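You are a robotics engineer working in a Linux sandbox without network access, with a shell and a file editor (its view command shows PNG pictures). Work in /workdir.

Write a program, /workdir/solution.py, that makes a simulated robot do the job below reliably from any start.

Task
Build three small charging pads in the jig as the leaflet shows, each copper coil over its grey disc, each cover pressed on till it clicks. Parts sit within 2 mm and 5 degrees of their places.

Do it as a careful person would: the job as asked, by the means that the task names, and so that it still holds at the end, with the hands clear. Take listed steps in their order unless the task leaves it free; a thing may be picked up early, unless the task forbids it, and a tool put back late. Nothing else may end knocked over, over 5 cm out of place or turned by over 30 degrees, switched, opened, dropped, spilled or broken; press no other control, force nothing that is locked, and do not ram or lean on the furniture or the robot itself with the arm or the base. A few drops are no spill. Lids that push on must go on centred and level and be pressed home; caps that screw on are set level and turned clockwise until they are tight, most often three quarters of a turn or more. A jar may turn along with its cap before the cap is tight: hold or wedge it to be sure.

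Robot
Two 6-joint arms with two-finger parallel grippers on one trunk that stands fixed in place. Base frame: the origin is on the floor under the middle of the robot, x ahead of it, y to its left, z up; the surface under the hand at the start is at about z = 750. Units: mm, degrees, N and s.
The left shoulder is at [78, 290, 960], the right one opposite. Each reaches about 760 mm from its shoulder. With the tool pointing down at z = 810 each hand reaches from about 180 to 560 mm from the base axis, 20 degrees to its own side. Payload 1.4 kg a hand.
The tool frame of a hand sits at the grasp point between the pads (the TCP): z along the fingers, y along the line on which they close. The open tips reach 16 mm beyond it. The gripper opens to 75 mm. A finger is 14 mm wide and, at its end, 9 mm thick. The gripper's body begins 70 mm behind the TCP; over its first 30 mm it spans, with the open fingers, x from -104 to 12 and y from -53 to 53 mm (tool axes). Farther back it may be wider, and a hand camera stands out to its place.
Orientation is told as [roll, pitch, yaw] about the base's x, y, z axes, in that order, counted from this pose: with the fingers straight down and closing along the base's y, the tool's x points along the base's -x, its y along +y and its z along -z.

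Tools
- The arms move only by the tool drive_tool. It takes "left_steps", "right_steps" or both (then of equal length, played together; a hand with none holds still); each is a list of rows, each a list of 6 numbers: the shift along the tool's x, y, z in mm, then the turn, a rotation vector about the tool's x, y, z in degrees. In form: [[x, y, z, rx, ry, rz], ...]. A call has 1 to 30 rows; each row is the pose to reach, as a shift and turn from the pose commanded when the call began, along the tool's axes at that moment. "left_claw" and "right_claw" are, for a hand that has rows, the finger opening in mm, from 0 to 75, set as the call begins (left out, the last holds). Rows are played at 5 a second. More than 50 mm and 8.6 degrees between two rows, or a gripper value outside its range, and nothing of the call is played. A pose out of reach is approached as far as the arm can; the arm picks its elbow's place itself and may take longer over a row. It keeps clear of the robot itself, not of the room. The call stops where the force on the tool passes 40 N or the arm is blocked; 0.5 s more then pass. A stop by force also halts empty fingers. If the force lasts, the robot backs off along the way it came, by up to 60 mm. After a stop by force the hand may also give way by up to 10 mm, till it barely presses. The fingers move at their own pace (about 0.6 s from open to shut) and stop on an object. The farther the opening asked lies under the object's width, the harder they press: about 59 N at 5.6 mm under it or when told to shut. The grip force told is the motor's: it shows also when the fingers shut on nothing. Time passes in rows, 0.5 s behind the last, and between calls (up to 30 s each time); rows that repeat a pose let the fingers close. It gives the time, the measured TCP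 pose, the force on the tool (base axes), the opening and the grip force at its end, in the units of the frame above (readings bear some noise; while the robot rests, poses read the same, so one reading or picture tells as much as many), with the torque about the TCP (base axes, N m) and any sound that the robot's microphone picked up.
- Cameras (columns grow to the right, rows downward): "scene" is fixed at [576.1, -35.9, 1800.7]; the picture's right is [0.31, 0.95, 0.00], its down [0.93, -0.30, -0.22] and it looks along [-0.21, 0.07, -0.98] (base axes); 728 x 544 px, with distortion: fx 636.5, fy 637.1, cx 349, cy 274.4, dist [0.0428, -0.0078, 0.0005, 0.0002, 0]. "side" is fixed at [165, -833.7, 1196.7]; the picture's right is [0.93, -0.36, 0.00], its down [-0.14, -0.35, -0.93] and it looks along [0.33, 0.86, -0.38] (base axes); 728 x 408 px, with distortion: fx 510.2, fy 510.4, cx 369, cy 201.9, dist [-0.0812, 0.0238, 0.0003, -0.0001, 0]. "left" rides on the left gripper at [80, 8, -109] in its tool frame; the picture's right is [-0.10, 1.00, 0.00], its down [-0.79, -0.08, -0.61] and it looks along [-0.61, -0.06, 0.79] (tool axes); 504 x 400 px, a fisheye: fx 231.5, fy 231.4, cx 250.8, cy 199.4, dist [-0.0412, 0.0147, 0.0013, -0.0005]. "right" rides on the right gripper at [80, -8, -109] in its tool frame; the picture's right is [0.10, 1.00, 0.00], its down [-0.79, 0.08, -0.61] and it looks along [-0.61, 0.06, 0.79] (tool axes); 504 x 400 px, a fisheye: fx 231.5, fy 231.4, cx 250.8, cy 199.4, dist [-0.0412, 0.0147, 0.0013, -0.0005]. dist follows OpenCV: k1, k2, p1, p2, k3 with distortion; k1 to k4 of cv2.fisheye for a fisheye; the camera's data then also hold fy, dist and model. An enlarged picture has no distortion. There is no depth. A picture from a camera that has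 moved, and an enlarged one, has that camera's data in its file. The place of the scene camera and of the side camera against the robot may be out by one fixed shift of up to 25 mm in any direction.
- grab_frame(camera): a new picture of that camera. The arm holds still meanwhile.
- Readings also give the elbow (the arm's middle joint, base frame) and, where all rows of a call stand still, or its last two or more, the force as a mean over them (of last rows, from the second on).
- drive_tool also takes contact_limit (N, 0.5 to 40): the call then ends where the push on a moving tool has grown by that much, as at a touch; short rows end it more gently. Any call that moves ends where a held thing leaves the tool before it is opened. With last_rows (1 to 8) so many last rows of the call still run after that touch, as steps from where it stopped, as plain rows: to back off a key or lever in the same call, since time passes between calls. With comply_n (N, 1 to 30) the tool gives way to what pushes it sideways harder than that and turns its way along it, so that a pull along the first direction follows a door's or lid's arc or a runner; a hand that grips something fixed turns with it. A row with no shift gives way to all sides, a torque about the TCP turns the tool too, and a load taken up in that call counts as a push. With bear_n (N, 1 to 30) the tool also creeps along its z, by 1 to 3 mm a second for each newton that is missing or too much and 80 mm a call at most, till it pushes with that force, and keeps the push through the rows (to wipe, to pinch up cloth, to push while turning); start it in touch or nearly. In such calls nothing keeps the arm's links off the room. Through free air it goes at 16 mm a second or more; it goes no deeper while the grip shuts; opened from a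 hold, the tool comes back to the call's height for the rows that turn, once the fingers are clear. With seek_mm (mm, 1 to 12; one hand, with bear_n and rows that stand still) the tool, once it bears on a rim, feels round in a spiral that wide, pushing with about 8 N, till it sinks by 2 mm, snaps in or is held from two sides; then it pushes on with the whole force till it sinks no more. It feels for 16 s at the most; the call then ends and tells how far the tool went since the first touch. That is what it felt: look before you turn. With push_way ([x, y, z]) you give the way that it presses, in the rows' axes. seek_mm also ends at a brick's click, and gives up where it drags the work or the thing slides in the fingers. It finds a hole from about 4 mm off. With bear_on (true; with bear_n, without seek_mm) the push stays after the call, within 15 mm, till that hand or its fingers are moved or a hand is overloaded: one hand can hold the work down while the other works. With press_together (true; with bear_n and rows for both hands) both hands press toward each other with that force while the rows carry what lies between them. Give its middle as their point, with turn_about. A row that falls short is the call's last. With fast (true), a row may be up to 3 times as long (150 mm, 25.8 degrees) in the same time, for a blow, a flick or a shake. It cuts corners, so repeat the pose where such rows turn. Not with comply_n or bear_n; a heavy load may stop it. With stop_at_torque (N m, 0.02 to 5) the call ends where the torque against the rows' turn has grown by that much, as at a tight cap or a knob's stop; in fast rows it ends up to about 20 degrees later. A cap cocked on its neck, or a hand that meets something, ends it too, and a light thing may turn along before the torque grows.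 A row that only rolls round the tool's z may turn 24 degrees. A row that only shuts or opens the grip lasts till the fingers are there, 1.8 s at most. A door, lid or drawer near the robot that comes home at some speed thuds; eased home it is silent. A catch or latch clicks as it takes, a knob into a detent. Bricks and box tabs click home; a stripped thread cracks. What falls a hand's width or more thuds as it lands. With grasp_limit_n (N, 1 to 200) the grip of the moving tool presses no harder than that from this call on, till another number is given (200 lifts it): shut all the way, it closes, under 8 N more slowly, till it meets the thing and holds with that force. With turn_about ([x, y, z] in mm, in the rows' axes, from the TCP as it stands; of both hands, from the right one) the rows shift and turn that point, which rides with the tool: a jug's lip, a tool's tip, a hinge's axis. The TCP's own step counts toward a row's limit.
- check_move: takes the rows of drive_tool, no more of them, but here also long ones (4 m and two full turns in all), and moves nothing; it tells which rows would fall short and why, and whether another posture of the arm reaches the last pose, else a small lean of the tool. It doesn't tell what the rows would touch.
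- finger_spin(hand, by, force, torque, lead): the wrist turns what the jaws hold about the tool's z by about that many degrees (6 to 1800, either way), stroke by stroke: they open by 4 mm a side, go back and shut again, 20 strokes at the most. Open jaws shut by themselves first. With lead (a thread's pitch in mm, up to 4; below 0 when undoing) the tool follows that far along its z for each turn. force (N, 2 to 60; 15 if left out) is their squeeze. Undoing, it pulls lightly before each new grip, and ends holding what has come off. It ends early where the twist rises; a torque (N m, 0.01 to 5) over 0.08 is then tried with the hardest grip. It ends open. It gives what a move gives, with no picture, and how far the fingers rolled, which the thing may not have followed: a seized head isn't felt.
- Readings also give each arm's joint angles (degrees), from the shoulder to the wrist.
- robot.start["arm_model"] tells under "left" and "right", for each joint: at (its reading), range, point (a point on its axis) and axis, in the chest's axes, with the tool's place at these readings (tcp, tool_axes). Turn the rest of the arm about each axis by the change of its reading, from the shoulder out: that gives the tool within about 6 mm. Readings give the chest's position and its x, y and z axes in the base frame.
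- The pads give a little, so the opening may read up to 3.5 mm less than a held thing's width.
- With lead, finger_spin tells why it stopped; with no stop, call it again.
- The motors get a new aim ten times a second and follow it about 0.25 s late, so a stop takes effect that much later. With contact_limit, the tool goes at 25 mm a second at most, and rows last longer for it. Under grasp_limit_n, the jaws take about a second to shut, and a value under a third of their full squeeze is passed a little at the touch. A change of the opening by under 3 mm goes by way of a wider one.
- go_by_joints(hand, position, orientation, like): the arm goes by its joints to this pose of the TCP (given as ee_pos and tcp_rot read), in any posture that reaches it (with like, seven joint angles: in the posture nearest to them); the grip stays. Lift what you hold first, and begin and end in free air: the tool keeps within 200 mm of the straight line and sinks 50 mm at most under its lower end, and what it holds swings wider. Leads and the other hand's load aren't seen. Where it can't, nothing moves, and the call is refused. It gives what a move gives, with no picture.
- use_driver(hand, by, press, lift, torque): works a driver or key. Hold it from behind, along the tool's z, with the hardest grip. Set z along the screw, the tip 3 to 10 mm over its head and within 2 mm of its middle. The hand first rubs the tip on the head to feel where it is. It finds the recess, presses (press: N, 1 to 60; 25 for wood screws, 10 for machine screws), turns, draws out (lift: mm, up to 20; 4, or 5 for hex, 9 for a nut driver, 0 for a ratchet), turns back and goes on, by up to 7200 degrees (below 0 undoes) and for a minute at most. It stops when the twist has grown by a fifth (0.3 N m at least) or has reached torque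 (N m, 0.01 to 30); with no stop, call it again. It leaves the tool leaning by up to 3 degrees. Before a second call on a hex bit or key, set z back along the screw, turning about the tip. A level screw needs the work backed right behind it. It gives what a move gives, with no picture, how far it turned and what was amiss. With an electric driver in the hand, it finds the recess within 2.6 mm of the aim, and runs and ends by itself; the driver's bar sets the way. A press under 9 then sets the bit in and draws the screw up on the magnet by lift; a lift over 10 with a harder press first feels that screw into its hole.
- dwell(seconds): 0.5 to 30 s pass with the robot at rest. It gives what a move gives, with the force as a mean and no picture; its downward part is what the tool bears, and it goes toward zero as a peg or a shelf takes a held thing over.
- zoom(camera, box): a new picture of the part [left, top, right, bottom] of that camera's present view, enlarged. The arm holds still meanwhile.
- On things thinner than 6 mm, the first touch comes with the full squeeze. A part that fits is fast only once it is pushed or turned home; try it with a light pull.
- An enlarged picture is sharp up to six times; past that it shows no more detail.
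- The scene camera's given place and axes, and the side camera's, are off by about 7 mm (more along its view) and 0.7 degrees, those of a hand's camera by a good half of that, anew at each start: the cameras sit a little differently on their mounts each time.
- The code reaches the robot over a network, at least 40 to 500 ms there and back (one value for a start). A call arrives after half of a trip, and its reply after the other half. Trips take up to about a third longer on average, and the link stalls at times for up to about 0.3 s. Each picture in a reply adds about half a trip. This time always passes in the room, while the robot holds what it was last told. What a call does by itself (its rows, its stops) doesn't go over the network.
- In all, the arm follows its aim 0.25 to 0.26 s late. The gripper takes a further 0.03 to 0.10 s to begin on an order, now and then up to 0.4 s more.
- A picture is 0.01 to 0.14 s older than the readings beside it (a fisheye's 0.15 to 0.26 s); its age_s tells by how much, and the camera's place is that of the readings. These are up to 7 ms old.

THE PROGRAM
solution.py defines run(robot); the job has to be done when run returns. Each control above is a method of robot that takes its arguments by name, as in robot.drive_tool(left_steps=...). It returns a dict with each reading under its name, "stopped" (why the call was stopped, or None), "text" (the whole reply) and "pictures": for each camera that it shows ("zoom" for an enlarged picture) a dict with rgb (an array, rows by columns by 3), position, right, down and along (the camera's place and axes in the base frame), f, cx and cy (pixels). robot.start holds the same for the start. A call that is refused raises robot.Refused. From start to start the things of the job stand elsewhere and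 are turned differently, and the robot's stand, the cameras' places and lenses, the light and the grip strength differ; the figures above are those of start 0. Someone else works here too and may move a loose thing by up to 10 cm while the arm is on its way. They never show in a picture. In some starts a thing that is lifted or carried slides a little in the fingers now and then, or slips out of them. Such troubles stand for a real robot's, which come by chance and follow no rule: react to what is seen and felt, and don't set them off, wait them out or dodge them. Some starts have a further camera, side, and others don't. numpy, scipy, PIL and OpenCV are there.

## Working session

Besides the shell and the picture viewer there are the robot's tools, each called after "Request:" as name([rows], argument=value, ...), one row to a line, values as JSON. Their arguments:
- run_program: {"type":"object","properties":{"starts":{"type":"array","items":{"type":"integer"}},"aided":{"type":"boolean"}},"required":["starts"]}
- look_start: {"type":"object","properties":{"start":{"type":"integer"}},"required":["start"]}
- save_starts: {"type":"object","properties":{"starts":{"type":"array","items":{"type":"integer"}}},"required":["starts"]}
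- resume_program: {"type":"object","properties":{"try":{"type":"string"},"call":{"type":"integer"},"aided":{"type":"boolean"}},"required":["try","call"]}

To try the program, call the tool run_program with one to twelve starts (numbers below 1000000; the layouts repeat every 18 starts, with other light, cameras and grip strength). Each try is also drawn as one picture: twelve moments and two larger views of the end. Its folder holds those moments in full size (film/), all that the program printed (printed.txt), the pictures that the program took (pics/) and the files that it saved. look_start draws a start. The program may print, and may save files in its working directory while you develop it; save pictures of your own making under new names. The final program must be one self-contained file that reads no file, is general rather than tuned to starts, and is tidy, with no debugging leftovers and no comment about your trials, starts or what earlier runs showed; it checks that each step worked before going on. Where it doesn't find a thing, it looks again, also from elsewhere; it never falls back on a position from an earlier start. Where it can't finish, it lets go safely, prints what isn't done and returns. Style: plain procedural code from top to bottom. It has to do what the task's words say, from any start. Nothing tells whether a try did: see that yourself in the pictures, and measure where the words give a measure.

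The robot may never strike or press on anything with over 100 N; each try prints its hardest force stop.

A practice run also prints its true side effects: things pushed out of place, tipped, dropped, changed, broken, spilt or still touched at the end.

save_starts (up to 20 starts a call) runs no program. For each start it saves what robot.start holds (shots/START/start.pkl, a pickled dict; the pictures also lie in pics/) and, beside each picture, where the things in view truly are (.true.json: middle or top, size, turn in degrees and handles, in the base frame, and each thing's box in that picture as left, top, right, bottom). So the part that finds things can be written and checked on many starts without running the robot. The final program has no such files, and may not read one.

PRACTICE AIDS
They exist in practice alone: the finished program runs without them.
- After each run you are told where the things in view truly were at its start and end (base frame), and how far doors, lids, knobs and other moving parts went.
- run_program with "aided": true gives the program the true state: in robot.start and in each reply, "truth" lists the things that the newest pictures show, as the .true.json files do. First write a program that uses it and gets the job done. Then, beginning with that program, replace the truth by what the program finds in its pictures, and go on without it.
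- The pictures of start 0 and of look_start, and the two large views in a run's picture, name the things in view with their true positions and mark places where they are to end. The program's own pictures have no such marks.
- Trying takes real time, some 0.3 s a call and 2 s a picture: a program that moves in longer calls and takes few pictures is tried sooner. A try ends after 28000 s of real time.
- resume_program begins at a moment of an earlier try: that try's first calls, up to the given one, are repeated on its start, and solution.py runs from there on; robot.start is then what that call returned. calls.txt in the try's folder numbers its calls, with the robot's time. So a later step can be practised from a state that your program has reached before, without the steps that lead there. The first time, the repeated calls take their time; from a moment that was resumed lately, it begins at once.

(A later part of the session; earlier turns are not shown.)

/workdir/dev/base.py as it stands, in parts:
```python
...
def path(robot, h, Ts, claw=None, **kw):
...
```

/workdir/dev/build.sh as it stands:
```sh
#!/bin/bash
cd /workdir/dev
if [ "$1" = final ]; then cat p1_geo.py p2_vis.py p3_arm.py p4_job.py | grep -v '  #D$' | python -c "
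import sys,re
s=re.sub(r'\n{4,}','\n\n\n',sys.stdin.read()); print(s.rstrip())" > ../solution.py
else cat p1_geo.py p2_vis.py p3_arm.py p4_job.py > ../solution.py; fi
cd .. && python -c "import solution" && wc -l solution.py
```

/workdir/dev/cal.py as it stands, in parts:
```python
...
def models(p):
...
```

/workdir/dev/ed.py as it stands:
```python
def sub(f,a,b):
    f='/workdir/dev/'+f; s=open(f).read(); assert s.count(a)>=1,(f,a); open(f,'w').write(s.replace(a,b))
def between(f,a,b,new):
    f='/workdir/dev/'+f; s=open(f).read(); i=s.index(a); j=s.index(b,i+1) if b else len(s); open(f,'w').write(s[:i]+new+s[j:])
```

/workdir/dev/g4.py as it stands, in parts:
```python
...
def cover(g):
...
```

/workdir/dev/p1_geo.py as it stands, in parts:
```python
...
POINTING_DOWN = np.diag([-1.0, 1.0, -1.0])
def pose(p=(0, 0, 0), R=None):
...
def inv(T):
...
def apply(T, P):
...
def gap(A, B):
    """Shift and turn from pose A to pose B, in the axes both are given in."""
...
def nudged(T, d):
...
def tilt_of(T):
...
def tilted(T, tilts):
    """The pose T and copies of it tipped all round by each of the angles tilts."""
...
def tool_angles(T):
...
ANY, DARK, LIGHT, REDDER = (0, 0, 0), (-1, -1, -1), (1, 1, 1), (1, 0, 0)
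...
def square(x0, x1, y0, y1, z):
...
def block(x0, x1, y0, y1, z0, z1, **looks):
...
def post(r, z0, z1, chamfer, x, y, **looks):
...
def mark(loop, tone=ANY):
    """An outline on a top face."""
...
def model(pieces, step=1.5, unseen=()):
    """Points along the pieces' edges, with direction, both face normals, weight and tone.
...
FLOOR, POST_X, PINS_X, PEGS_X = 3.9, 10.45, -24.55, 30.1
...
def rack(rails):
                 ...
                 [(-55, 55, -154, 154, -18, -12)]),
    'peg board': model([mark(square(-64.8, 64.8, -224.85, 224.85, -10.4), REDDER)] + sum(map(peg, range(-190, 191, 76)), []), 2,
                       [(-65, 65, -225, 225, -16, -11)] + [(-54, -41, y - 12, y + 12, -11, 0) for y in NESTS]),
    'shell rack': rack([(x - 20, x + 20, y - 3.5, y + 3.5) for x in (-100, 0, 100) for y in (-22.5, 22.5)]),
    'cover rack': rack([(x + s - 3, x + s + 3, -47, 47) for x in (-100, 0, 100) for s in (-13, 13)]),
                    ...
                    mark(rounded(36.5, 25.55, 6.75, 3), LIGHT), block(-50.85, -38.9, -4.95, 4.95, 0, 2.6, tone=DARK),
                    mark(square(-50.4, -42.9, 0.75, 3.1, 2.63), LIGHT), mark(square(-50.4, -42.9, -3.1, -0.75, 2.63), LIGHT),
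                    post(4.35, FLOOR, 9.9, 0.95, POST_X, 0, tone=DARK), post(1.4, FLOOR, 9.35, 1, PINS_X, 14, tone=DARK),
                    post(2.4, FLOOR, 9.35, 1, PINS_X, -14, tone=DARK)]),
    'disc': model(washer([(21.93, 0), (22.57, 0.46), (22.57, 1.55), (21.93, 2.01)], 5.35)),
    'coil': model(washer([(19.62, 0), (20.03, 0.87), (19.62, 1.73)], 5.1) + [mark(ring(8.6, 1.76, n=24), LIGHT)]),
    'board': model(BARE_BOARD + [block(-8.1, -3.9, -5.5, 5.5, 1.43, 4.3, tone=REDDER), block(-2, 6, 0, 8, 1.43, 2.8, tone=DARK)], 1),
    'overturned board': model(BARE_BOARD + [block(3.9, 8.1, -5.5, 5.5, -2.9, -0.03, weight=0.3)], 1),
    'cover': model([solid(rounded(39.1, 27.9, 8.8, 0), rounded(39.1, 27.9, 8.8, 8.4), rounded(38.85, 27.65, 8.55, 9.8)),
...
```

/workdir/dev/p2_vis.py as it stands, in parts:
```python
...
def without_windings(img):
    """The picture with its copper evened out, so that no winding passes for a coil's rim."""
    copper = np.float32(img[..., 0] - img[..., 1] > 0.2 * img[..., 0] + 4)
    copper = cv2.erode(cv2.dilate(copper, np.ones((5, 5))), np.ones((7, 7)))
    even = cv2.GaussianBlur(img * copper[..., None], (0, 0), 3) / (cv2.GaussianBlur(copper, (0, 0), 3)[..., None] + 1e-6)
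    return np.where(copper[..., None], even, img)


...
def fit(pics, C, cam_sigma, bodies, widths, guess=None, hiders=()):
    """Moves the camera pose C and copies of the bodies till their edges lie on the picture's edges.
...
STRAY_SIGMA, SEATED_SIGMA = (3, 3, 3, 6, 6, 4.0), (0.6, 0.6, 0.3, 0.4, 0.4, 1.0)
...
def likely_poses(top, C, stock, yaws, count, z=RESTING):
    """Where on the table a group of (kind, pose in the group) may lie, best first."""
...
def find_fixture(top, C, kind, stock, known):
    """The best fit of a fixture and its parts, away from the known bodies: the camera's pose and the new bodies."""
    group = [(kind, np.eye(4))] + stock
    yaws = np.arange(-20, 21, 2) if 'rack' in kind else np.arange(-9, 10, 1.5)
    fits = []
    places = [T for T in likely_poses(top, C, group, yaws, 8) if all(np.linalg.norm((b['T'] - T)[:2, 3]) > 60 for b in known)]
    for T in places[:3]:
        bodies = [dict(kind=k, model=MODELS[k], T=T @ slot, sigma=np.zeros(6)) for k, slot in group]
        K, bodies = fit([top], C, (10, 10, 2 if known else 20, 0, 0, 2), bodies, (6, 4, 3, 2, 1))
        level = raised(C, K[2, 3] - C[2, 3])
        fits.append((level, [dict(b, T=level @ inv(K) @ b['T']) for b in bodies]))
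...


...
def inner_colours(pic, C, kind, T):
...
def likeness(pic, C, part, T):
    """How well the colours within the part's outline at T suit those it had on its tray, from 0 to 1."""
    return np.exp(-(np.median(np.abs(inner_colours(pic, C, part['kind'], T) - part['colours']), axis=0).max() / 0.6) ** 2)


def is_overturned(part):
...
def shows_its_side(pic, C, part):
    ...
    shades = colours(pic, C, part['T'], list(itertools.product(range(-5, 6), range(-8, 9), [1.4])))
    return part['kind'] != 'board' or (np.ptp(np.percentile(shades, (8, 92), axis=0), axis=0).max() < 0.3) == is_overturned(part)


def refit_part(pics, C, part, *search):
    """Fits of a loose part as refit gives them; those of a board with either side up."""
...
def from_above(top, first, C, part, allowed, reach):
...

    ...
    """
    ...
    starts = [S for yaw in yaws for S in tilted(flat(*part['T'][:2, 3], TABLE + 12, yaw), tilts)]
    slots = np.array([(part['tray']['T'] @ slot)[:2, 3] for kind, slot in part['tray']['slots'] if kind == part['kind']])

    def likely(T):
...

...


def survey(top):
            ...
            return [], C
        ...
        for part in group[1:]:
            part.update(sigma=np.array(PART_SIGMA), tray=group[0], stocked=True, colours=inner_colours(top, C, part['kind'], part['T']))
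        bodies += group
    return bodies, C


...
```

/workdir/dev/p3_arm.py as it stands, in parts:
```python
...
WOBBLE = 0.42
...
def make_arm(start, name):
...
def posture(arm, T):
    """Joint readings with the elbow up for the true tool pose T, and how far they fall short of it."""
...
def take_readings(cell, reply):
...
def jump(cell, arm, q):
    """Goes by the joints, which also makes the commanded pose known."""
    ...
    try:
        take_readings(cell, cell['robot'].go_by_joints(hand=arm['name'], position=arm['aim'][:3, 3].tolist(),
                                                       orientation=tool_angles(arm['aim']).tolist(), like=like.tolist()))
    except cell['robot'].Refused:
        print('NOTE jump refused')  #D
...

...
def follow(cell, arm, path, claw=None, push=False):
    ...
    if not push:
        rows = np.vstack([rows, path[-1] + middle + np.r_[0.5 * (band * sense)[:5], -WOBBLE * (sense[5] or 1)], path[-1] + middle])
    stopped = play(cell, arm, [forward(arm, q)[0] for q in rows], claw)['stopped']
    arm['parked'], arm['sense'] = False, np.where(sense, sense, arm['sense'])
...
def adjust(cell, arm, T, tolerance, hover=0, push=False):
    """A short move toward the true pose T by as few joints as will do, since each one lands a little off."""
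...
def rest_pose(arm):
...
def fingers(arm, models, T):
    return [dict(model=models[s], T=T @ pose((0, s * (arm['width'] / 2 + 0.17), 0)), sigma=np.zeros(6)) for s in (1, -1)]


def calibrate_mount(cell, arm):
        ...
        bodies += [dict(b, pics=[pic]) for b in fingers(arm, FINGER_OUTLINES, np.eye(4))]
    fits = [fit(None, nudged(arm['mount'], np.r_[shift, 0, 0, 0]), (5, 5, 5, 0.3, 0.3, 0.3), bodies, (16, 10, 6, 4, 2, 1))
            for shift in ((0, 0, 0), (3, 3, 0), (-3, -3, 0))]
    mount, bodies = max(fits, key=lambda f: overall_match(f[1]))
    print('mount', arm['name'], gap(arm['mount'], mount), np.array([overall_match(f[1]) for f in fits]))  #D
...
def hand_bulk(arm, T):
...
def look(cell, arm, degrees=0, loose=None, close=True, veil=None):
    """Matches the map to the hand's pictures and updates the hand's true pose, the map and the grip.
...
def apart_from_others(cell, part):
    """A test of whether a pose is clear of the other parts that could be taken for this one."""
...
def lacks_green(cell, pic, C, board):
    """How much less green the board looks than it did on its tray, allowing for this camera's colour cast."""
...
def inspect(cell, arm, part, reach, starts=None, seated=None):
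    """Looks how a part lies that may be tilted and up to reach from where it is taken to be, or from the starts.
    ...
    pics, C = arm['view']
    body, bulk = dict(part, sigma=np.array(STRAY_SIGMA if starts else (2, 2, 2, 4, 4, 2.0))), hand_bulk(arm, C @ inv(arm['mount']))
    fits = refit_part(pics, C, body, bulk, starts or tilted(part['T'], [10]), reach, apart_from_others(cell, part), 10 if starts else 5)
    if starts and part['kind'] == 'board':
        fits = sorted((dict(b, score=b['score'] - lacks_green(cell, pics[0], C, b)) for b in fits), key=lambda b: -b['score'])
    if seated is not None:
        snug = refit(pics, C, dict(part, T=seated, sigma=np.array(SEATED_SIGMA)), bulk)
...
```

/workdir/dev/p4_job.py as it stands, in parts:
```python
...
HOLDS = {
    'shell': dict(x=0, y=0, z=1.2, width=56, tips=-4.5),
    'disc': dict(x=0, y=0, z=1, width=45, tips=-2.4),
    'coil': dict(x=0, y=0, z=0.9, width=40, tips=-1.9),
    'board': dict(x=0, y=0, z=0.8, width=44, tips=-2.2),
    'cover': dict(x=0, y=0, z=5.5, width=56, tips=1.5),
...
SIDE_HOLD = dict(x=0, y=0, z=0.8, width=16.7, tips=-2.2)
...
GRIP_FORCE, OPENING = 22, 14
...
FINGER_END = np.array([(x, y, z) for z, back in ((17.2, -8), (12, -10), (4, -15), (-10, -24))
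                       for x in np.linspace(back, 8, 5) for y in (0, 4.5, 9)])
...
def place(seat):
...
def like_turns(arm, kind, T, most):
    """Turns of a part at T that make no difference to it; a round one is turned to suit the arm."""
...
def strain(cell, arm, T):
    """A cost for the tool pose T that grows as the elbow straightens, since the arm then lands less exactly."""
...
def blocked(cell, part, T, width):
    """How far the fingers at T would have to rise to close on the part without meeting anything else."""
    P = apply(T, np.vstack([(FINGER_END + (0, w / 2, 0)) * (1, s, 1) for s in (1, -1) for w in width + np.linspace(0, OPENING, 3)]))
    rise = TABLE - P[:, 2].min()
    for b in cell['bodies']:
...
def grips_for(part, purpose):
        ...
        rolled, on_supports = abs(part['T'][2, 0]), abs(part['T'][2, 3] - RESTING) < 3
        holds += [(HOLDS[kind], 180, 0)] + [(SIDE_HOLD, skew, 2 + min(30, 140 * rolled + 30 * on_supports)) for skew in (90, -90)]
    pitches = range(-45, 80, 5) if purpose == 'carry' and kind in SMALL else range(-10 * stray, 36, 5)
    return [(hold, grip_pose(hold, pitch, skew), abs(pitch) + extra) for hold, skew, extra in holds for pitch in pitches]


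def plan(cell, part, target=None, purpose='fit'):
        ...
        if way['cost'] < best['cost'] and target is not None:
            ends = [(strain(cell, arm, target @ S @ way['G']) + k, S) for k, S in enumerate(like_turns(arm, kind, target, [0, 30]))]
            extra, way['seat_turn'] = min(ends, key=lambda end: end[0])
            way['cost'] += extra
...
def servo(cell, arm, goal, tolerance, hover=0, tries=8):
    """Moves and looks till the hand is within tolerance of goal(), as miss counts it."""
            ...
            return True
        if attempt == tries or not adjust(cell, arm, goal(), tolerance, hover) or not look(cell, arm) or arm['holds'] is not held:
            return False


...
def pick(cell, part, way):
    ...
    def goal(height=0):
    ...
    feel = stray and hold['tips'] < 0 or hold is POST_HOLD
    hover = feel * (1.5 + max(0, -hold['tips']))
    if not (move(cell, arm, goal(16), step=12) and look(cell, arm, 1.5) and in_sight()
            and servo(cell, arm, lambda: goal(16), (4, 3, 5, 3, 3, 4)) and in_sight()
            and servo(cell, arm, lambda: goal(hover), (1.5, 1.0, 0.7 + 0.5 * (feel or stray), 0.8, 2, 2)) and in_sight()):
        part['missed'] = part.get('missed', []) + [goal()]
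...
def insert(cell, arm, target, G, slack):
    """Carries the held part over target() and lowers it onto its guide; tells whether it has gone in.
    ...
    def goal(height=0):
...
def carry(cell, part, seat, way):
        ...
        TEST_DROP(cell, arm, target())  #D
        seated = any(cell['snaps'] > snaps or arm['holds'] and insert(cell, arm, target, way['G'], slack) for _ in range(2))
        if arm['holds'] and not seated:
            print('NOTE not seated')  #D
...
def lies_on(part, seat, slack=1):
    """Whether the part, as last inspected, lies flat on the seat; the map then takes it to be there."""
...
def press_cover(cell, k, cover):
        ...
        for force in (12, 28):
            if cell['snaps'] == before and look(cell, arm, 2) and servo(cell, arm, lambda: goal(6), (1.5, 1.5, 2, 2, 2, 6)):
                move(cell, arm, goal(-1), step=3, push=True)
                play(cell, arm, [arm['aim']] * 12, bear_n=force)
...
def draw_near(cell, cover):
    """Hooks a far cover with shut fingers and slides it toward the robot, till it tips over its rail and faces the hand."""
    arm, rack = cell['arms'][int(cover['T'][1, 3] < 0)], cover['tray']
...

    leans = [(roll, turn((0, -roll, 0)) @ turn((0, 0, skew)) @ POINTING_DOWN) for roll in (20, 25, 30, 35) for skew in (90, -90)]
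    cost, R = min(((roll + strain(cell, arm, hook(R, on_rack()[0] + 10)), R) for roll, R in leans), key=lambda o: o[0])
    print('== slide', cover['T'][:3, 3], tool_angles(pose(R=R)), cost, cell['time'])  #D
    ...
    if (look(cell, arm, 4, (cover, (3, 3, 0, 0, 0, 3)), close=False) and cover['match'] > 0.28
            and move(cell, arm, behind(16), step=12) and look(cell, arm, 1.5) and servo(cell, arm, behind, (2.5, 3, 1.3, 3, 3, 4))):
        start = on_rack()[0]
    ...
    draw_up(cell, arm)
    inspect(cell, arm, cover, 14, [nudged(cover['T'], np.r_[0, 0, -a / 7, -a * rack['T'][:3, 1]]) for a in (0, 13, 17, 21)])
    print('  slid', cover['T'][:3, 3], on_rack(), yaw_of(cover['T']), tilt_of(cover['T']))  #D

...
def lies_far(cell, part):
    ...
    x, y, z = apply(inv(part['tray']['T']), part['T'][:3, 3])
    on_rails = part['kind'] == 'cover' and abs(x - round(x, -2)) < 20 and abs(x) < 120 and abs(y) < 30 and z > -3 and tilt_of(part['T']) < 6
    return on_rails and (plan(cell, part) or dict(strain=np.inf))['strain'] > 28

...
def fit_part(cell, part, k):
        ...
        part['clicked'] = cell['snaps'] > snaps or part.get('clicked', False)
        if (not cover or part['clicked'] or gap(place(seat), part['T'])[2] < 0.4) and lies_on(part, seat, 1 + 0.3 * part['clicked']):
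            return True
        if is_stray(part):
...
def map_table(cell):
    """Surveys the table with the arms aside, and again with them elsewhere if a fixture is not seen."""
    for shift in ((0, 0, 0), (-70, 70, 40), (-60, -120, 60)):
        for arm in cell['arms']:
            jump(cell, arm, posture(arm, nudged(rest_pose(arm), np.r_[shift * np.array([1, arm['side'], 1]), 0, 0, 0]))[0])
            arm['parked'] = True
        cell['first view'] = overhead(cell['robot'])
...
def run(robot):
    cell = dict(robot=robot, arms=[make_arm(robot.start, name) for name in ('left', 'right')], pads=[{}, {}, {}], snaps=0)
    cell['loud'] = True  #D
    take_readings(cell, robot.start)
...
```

```bash
cd /workdir/dev; for f in p1_geo p2_vis p3_arm p4_job; do cp $f.py ${f}_033.txt; done; python - <<'E'
from ed import *
sub('p1_geo.py',"""    'peg board': model([mark(square(-64.8, 64.8, -224.85, 224.85, -10.4), REDDER)] + sum(map(peg, range(-190, 191, 76)), []), 2,
""","""    'peg board': model([mark(square(-64.8, 64.8, -224.85, 224.85, -10.4), REDDER)]
                       + sum(map(peg, range(-190, 191, 76)), []), 2,
""")
sub('p1_geo.py',"""                    mark(square(-50.4, -42.9, 0.75, 3.1, 2.63), LIGHT), mark(square(-50.4, -42.9, -3.1, -0.75, 2.63), LIGHT),
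                    post(4.35, FLOOR, 9.9, 0.95, POST_X, 0, tone=DARK), post(1.4, FLOOR, 9.35, 1, PINS_X, 14, tone=DARK),
""","""                    mark(square(-50.4, -42.9, 0.75, 3.1, 2.63), LIGHT),
                    mark(square(-50.4, -42.9, -3.1, -0.75, 2.63), LIGHT),
                    post(4.35, FLOOR, 9.9, 0.95, POST_X, 0, tone=DARK),
                    post(1.4, FLOOR, 9.35, 1, PINS_X, 14, tone=DARK),
""")
sub('p1_geo.py',"""1.43, 4.3, tone=REDDER), block(-2, 6""","""1.43, 4.3, tone=REDDER),
                                 block(-2, 6""")
sub('p2_vis.py',"""    even = cv2.GaussianBlur(img * copper[..., None], (0, 0), 3) / (cv2.GaussianBlur(copper, (0, 0), 3)[..., None] + 1e-6)
""","""    share = cv2.GaussianBlur(copper, (0, 0), 3)[..., None] + 1e-6
    even = cv2.GaussianBlur(img * copper[..., None], (0, 0), 3) / share
""")
sub('p2_vis.py',"""likely_poses(top, C, group, yaws, 8) if all(""","""likely_poses(top, C, group, yaws, 8)
              if all(""")
sub('p2_vis.py',"""    return np.exp(-(np.median(np.abs(inner_colours(pic, C, part['kind'], T) - part['colours']), axis=0).max() / 0.6) ** 2)
""","""    change = np.median(np.abs(inner_colours(pic, C, part['kind'], T) - part['colours']), axis=0).max()
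    return np.exp(-(change / 0.6) ** 2)
""")
sub('p2_vis.py',"""    return part['kind'] != 'board' or (np.ptp(np.percentile(shades, (8, 92), axis=0), axis=0).max() < 0.3) == is_overturned(part)
""","""    plain = np.ptp(np.percentile(shades, (8, 92), axis=0), axis=0).max() < 0.3
    return part['kind'] != 'board' or plain == is_overturned(part)
""")
sub('p2_vis.py',"""    slots = np.array([(part['tray']['T'] @ slot)[:2, 3] for kind, slot in part['tray']['slots'] if kind == part['kind']])
""","""    tray = part['tray']
    slots = np.array([(tray['T'] @ slot)[:2, 3] for kind, slot in tray['slots'] if kind == part['kind']])
""")
sub('p2_vis.py',"""stocked=True, colours=inner""","""stocked=True,
                        colours=inner""")
sub('p3_arm.py',"""        take_readings(cell, cell['robot'].go_by_joints(hand=arm['name'], position=arm['aim'][:3, 3].tolist(),
                                                       orientation=tool_angles(arm['aim']).tolist(), like=like.tolist()))
""","""        reply = cell['robot'].go_by_joints(hand=arm['name'], position=arm['aim'][:3, 3].tolist(),
                                           orientation=tool_angles(arm['aim']).tolist(), like=like.tolist())
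        take_readings(cell, reply)
""")
sub('p3_arm.py',"""        rows = np.vstack([rows, path[-1] + middle + np.r_[0.5 * (band * sense)[:5], -WOBBLE * (sense[5] or 1)], path[-1] + middle])
""","""        halfway = np.r_[0.5 * (band * sense)[:5], -WOBBLE * (sense[5] or 1)]
        rows = np.vstack([rows, path[-1] + middle + halfway, path[-1] + middle])
""")
sub('p3_arm.py',"""    return [dict(model=models[s], T=T @ pose((0, s * (arm['width'] / 2 + 0.17), 0)), sigma=np.zeros(6)) for s in (1, -1)]
""","""    half = arm['width'] / 2 + 0.17
    return [dict(model=models[s], T=T @ pose((0, s * half, 0)), sigma=np.zeros(6)) for s in (1, -1)]
""")
sub('p3_arm.py',"""    fits = [fit(None, nudged(arm['mount'], np.r_[shift, 0, 0, 0]), (5, 5, 5, 0.3, 0.3, 0.3), bodies, (16, 10, 6, 4, 2, 1))
            for shift in ((0, 0, 0), (3, 3, 0), (-3, -3, 0))]
""","""    starts = [nudged(arm['mount'], np.array([shift, shift, 0, 0, 0, 0])) for shift in (0, 3, -3)]
    fits = [fit(None, start, (5, 5, 5, 0.3, 0.3, 0.3), bodies, (16, 10, 6, 4, 2, 1)) for start in starts]
""")
sub('p3_arm.py',"""    body, bulk = dict(part, sigma=np.array(STRAY_SIGMA if starts else (2, 2, 2, 4, 4, 2.0))), hand_bulk(arm, C @ inv(arm['mount']))
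    fits = refit_part(pics, C, body, bulk, starts or tilted(part['T'], [10]), reach, apart_from_others(cell, part), 10 if starts else 5)
    if starts and part['kind'] == 'board':
        fits = sorted((dict(b, score=b['score'] - lacks_green(cell, pics[0], C, b)) for b in fits), key=lambda b: -b['score'])
""","""    body = dict(part, sigma=np.array(STRAY_SIGMA if starts else (2, 2, 2, 4, 4, 2.0)))
    bulk, free = hand_bulk(arm, C @ inv(arm['mount'])), apart_from_others(cell, part)
    fits = refit_part(pics, C, body, bulk, starts or tilted(part['T'], [10]), reach, free, 10 if starts else 5)
    if starts and part['kind'] == 'board':
        fits = [dict(b, score=b['score'] - lacks_green(cell, pics[0], C, b)) for b in fits]
        fits.sort(key=lambda b: -b['score'])
""")
sub('p4_job.py',"""    P = apply(T, np.vstack([(FINGER_END + (0, w / 2, 0)) * (1, s, 1) for s in (1, -1) for w in width + np.linspace(0, OPENING, 3)]))
""","""    widths = width + np.linspace(0, OPENING, 3)
    P = apply(T, np.vstack([(FINGER_END + (0, w / 2, 0)) * (1, s, 1) for s in (1, -1) for w in widths]))
""")
sub('p4_job.py',"""        holds += [(HOLDS[kind], 180, 0)] + [(SIDE_HOLD, skew, 2 + min(30, 140 * rolled + 30 * on_supports)) for skew in (90, -90)]
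""","""        holds += [(HOLDS[kind], 180, 0)]
        holds += [(SIDE_HOLD, skew, 2 + min(30, 140 * rolled + 30 * on_supports)) for skew in (90, -90)]
""")
sub('p4_job.py',"""abs(pitch) + extra) for hold, skew, extra in holds for pitch in pitches]""","""abs(pitch) + extra)
            for hold, skew, extra in holds for pitch in pitches]""")
sub('p4_job.py',"""            ends = [(strain(cell, arm, target @ S @ way['G']) + k, S) for k, S in enumerate(like_turns(arm, kind, target, [0, 30]))]
""","""            turns = like_turns(arm, kind, target, [0, 30])
            ends = [(strain(cell, arm, target @ S @ way['G']) + k, S) for k, S in enumerate(turns)]
""")
sub('p4_job.py',"""        if attempt == tries or not adjust(cell, arm, goal(), tolerance, hover) or not look(cell, arm) or arm['holds'] is not held:
            return False
""","""        if attempt == tries or not adjust(cell, arm, goal(), tolerance, hover):
            return False
        if not look(cell, arm) or arm['holds'] is not held:
            return False
""")
sub('p4_job.py',"""    hover = feel * (1.5 + max(0, -hold['tips']))
""","""    hover, tolerance = feel * (1.5 + max(0, -hold['tips'])), (1.5, 1.0, 0.7 + 0.5 * (feel or stray), 0.8, 2, 2)
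""")
sub('p4_job.py',"""lambda: goal(hover), (1.5, 1.0, 0.7 + 0.5 * (feel or stray), 0.8, 2, 2))""","""lambda: goal(hover), tolerance)""")
sub('p4_job.py',"""insert(cell, arm, target, way['G'], slack) for _ in range(2))""","""insert(cell, arm, target, way['G'], slack)
                     for _ in range(2))""")
sub('p4_job.py',"""            if cell['snaps'] == before and look(cell, arm, 2) and servo(cell, arm, lambda: goal(6), (1.5, 1.5, 2, 2, 2, 6)):
""","""            if (cell['snaps'] == before and look(cell, arm, 2)
                    and servo(cell, arm, lambda: goal(6), (1.5, 1.5, 2, 2, 2, 6))):
""")
sub('p4_job.py',"Hooks a far cover with shut fingers and slides it toward the robot, till it tips over its rail and faces the hand.","Hooks a far cover with shut fingers and slides it nearer, till it tips over its rail and faces the hand.")
sub('p4_job.py',"""@ POINTING_DOWN) for roll in (20, 25, 30, 35) for skew in (90, -90)]""","""@ POINTING_DOWN)
             for roll in (20, 25, 30, 35) for skew in (90, -90)]""")
sub('p4_job.py',"""and look(cell, arm, 1.5) and servo(cell, arm, behind,""","""and look(cell, arm, 1.5)
            and servo(cell, arm, behind,""")
sub('p4_job.py',"""    inspect(cell, arm, cover, 14, [nudged(cover['T'], np.r_[0, 0, -a / 7, -a * rack['T'][:3, 1]]) for a in (0, 13, 17, 21)])
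""","""    tipped = [nudged(cover['T'], np.r_[0, 0, -a / 7, -a * rack['T'][:3, 1]]) for a in (0, 13, 17, 21)]
    inspect(cell, arm, cover, 14, tipped)
""")
sub('p4_job.py',"""    on_rails = part['kind'] == 'cover' and abs(x - round(x, -2)) < 20 and abs(x) < 120 and abs(y) < 30 and z > -3 and tilt_of(part['T']) < 6
    return on_rails and (plan""","""    on_rails = abs(x - round(x, -2)) < 20 and abs(x) < 120 and abs(y) < 30 and z > -3 and tilt_of(part['T']) < 6
    return part['kind'] == 'cover' and on_rails and (plan""")
sub('p4_job.py',"""        if (not cover or part['clicked'] or gap(place(seat), part['T'])[2] < 0.4) and lies_on(part, seat, 1 + 0.3 * part['clicked']):
""","""        home = not cover or part['clicked'] or gap(place(seat), part['T'])[2] < 0.4
        if home and lies_on(part, seat, 1 + 0.3 * part['clicked']):
""")
sub('p4_job.py',"""    for shift in ((0, 0, 0), (-70, 70, 40), (-60, -120, 60)):
        for arm in cell['arms']:
            jump(cell, arm, posture(arm, nudged(rest_pose(arm), np.r_[shift * np.array([1, arm['side'], 1]), 0, 0, 0]))[0])
""","""    for x, y, z in ((0, 0, 0), (-70, 70, 40), (-60, -120, 60)):
        for arm in cell['arms']:
            jump(cell, arm, posture(arm, pose((x, y * arm['side'], z)) @ rest_pose(arm))[0])
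""")
sub('p4_job.py',"""    cell = dict(robot=robot, arms=[make_arm(robot.start, name) for name in ('left', 'right')], pads=[{}, {}, {}], snaps=0)
""","""    arms = [make_arm(robot.start, name) for name in ('left', 'right')]
    cell = dict(robot=robot, arms=arms, pads=[{}, {}, {}], snaps=0)
""")
E
./build.sh final; awk 'length>120' ../solution.py; sed -n '/^def lies_on/,$p' ../solution.py
```

```text
1759 solution.py
def lies_on(part, seat, slack=1):
    """Whether the part, as last inspected, lies flat on the seat; the map then takes it to be there."""
    T = place(seat)
    d, tilt = gap(T, part['T']), tilt_of(part['T'])
    twist = 0 if part['kind'] in ROUND else (d[5] + 90) % 180 - 90 if part['kind'] == 'cover' else d[5]
    if (d[2] + 0.3 * tilt > 2.6 or d[2] < -4 or tilt > 5.5 or is_overturned(part)
            or np.hypot(d[0], d[1]) > 1.6 * slack + max(0, -d[2]) or abs(twist) > 4 * slack):
        return False
    x, y = T[:2, 3] + d[:2] * (part['kind'] != 'disc')
    part.update(T=flat(x, y, T[2, 3], yaw_of(part['T'])), sigma=np.array([0.5, 0.5, 0, 0, 0, 0.4]) * slack)
    return True


def press_cover(cell, k, cover):
    """Presses the middle of a cover with shut fingers till it clicks."""
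    def goal(height):
        return place(seat_of(cell, 'cover', k)) @ pose((1, 0, 28 + height), POINTING_DOWN)

    arm, before = cell['arms'][int(goal(0)[1, 3] < 0)], cell['snaps']
    if wake(cell, arm):
        travel(cell, arm, goal(35), 0)
        look(cell, arm, 4, close=False)
        move(cell, arm, goal(12))
        for force in (12, 28):
            if (cell['snaps'] == before and look(cell, arm, 2)
                    and servo(cell, arm, lambda: goal(6), (1.5, 1.5, 2, 2, 2, 6))):
                move(cell, arm, goal(-1), step=3, push=True)
                play(cell, arm, [arm['aim']] * 12, bear_n=force)
                play(cell, arm, [raised(arm['aim'], 15 + force)])
                jump(cell, arm, joints_for(arm, goal(18), arm['q']))
        travel(cell, arm, goal(18), 70)
        inspect(cell, arm, cover, 5)


def draw_near(cell, cover):
    """Hooks a far cover with shut fingers and slides it nearer, till it tips over its rail and faces the hand."""
    arm, rack = cell['arms'][int(cover['T'][1, 3] < 0)], cover['tray']

    def on_rack():
        return apply(inv(rack['T']), cover['T'][:3, 3])

    def hook(R, x, height=0):
        edge = R @ (1, -9 * np.sign(R[2, 1]), FINGERTIP[0, 2])
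        return rack['T'] @ pose((x + 31, on_rack()[1], 3.2 + height) - edge, R)

    leans = [(roll, turn((0, -roll, 0)) @ turn((0, 0, skew)) @ POINTING_DOWN)
             for roll in (20, 25, 30, 35) for skew in (90, -90)]
    cost, R = min(((roll + strain(cell, arm, hook(R, on_rack()[0] + 10)), R) for roll, R in leans), key=lambda o: o[0])

    def behind(height=0):
        return hook(R, on_rack()[0] + 10, height)

    if not (cost < np.inf and wake(cell, arm) and travel(cell, arm, behind(45), 0)):
        return
    if (look(cell, arm, 4, (cover, (3, 3, 0, 0, 0, 3)), close=False) and cover['match'] > 0.28
            and move(cell, arm, behind(16), step=12) and look(cell, arm, 1.5)
            and servo(cell, arm, behind, (2.5, 3, 1.3, 3, 3, 4))):
        start = on_rack()[0]
        end = round(start, -2) - 24
        for x in np.linspace(start + 10, end, 4)[1:]:
            move(cell, arm, hook(R, x), step=2.5)
        cover['T'] = nudged(cover['T'], np.r_[(end - start) * rack['T'][:3, 0], 0, 0, 0])
        move(cell, arm, hook(R, end + 12, 14), step=3)
    draw_up(cell, arm)
    tipped = [nudged(cover['T'], np.r_[0, 0, -a / 7, -a * rack['T'][:3, 1]]) for a in (0, 13, 17, 21)]
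    inspect(cell, arm, cover, 14, tipped)


# ---------------------------------------------------------------- the job

def viewpoint(cell, T, before):
    """An arm and a hand pose, unlike those before, from which a part at T shows its face whichever way it is tipped."""
    options = []
    for arm, skew, lean in itertools.product(cell['arms'], range(-75, 76, 25), (0, 10, 20, 30)):
        R = turn((0, 0, outward(arm, T))) @ turn((0, -lean, 0)) @ turn((0, 0, skew)) @ POINTING_DOWN
        ray = R @ arm['mount'][:3, 2]
        view = pose(np.r_[T[:2, 3], RESTING - 5] + 55 * ray / ray[2], R)
        face = -ray[2] * T[2, 2] - abs(ray[:2] @ T[:2, 2])
        cost = strain(cell, arm, view) - 60 * min(face, 0.6) + abs(skew) / 20 + lean / 10
        options.append((cost + 30 * sum(np.linalg.norm(gap(view, other)) < 50 for other in before), arm, view))
    cost, arm, view = min(options, key=lambda o: o[0])
    return (arm, view) if cost < np.inf else (None, None)


def find_again(cell, part):
    """Looks for a part that is not where it was: in the scene camera first, then with a hand from close by."""
    last, views = flat(*part['T'][:2, 3], RESTING, yaw_of(part['T'])), []
    tried = part.get('missed', [])[1:]
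    for reach in (150, 200, 300, 300):
        for arm in cell['arms']:
            park(cell, arm)
        top, C, free = overhead(cell['robot']), cell['scene'], apart_from_others(cell, part)
        for tray in cell['bodies']:
            if 'slots' in tray and tray is not cell['jig']:
                follow_tray(top, C, tray, cell['bodies'])
        places = from_above(top, cell['first view'], C, dict(part, T=last), free, reach) + [last]
        T = min(places, key=lambda S: sum(np.linalg.norm((S - other)[:2, 3]) < 15 for other in tried))
        tried.append(T)
        part['T'] = flat(*T[:2, 3], RESTING, yaw_of(T))
        arm, view = viewpoint(cell, T, views)
        if arm and wake(cell, arm):
            views.append(view)
            travel(cell, arm, view, 70)
            tilts = [12, 25] + [40] * (part['kind'] in SMALL)
            starts = [raised(S, z - S[2, 3]) for S in [T] + tilted(part['T'], tilts) for z in (753, 764, 775)]
            starts += [S @ flat(0, 0, 0, 180) for S in starts if part['kind'] == 'board']
            if inspect(cell, arm, part, 45 if T is last else 12, starts):
                return True
    return False


def detour(cell, part, seat, cost):
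    """A free seat by way of which the part gets to its own more easily than at this cost, and the grip to get there."""
    options = []
    for stop in free_seats(cell, part) if part['kind'] in ('shell', 'cover') else ():
        T = place(stop)
        if all(np.linalg.norm((T - other)[:2, 3]) > 20 for other in part.get('stops', []) + [part['T'], place(seat)]):
            first = plan(cell, part, T, 'carry' if stop[0] is part['tray'] else 'fit')
            second = first and plan(cell, dict(part, T=T, sigma=np.array(PART_SIGMA)), place(seat))
            onward = second['cost'] if second else 200
            if first and max(first['cost'], onward) < cost - 8:
                options.append((first['cost'] + onward, stop, first))
    return min(options, key=lambda o: o[0])[1:] if options else None


def lies_far(cell, part):
    """Whether the part is a cover that lies on its rails, too far out for a sure grip."""
    x, y, z = apply(inv(part['tray']['T']), part['T'][:3, 3])
    on_rails = abs(x - round(x, -2)) < 20 and abs(x) < 120 and abs(y) < 30 and z > -3 and tilt_of(part['T']) < 6
    return part['kind'] == 'cover' and on_rails and (plan(cell, part) or dict(strain=np.inf))['strain'] > 28


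def bring(cell, part, seat, purpose='fit'):
    """Takes the part to the seat, or to a place from which it gets there more easily; tells whether there is a way."""
    way = plan(cell, part, place(seat), purpose)
    cost = way['cost'] if way else 999
    other = cost > 33 and detour(cell, part, seat, cost)
    rough = cost > 50 and part['kind'] in SMALL and is_stray(part) and plan(cell, part, purpose='carry')
    if rough and rough['cost'] + 15 < cost:
        lay_flat(cell, part, seat, rough)
    elif other:
        carry(cell, part, *other)
        part['stops'] = part.get('stops', []) + [part['T']]
    elif way:
        carry(cell, part, seat, way)
    return bool(way or other or rough)


def right_board(cell, board):
    """Brings an overturned board onto the outermost free supports, or turns it there; tells whether there is a way."""
    seat = max(free_seats(cell, board), key=lambda s: abs(place(s)[1, 3]), default=None)
    if not seat:
        return False
    x, y, z = gap(place(seat), board['T'])[:3]
    if abs(x) > 5 or abs(y) > 9 or z < -3 or abs(board['T'][0, 1]) > 0.3:
        return bring(cell, board, (seat[0], seat[1] @ flat(0, 0, 0, 180 * (abs(yaw_of(board['T'])) > 120))), 'carry')
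    way = plan(cell, board, purpose='turn')
    if way:
        turn_over(cell, board, seat, way)
    return bool(way)


def fit_part(cell, part, k):
    """Puts a part in its place in pad k, taking it up anew where it doesn't lie flat; tells whether it does."""
    seat, snaps, cover = seat_of(cell, part['kind'], k), cell['snaps'], part['kind'] == 'cover'
    for _ in range(12):
        if part.get('lost') and not find_again(cell, part):
            return False
        d = gap(place(seat), part['T'])
        if cover and cell['snaps'] == snaps and np.hypot(d[0], d[1]) < 2 + max(0, -d[2]) and d[2] < 3.5:
            press_cover(cell, k, part)
            if part['lost']:
                continue
        part['clicked'] = cell['snaps'] > snaps or part.get('clicked', False)
        home = not cover or part['clicked'] or gap(place(seat), part['T'])[2] < 0.4
        if home and lies_on(part, seat, 1 + 0.3 * part['clicked']):
            return True
        if is_stray(part):
            any(lies_on(part, other, 3 if other[0] is part['tray'] else 1) for other in free_seats(cell, part))
        if lies_far(cell, part):
            draw_near(cell, part)
        elif not (right_board(cell, part) if is_overturned(part) else bring(cell, part, seat)):
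            return False
    return False


def next_pair(cell, parts, nests):
    """The part to fit next and its nest: of the best way to share the parts out, the hardest pair within reach.

    That leaves free places for the detours that a far nest or a far part needs.
    """
    ways = [[plan(cell, part, place(seat_of(cell, part['kind'], k))) for k in nests] for part in parts]
    costs = np.array([[min(way['cost'], 70) if way else 80.0 for way in row] for row in ways], float)
    far = costs.min(1) > 33
    costs[far] += costs.min(0)
    columns = range(len(nests))
    order = min(itertools.permutations(range(len(parts)), len(nests)), key=lambda o: (costs[o, columns] ** 2).sum())
    k = max(columns, key=lambda j: costs[order[j], j] * (not far[order[j]]))
    return order[k], nests[k]


def build(cell):
    """Goes through the leaflet's steps, each for all three pads, with a second round for what had to be put off."""
    for arm in cell['arms'][::-1]:
        wake(cell, arm)
    for (step, kind), _ in itertools.product(enumerate(HOLDS), range(2)):
        parts = [b for b in cell['bodies'] if b['kind'] == kind and all(pad.get(kind) is not b for pad in cell['pads'])]
        nests = [k for k, pad in enumerate(cell['pads']) if len(pad) == step]
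        while nests:
            i, k = next_pair(cell, parts, nests)
            part = parts.pop(i)
            nests.remove(k)
            if fit_part(cell, part, k):
                cell['pads'][k][kind] = part
                if kind == 'shell':
                    part['nest'] = place(seat_of(cell, kind, k))


def map_table(cell):
    """Surveys the table with the arms aside, and again with them elsewhere if a fixture is not seen."""
    for x, y, z in ((0, 0, 0), (-70, 70, 40), (-60, -120, 60)):
        for arm in cell['arms']:
            jump(cell, arm, posture(arm, pose((x, y * arm['side'], z)) @ rest_pose(arm))[0])
            arm['parked'] = True
        cell['first view'] = overhead(cell['robot'])
        cell['bodies'], cell['scene'] = survey(cell['first view'])
        if cell['bodies']:
            cell.update({b['kind']: b for b in cell['bodies'] if 'slots' in b})
            return True
    return False


def run(robot):
    arms = [make_arm(robot.start, name) for name in ('left', 'right')]
    cell = dict(robot=robot, arms=arms, pads=[{}, {}, {}], snaps=0)
    take_readings(cell, robot.start)
    if not map_table(cell):
        print('Nothing is built: the jig or a tray of parts is not to be seen.')
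        return
    try:
        build(cell)
    except robot.Refused as refusal:
        print('The robot refused a call:', refusal)
    for arm in cell['arms']:
        if arm['holds']:
            swing(cell, arm, RESTING - (hand_pose(arm) @ arm['grip'])[2, 3], push=True)
            let_go(cell, arm)
        park(cell, arm)
    for k, pad in enumerate(cell['pads']):
        missing = [kind for kind in HOLDS if kind not in pad]
        print(f'Pad {k + 1} is not done, it lacks: ' + ', '.join(missing) if missing else f'Pad {k + 1} is built.')
```

```bash
cd /workdir; cp solution.py dev/sol_035.txt
```

```text
(no output)
```

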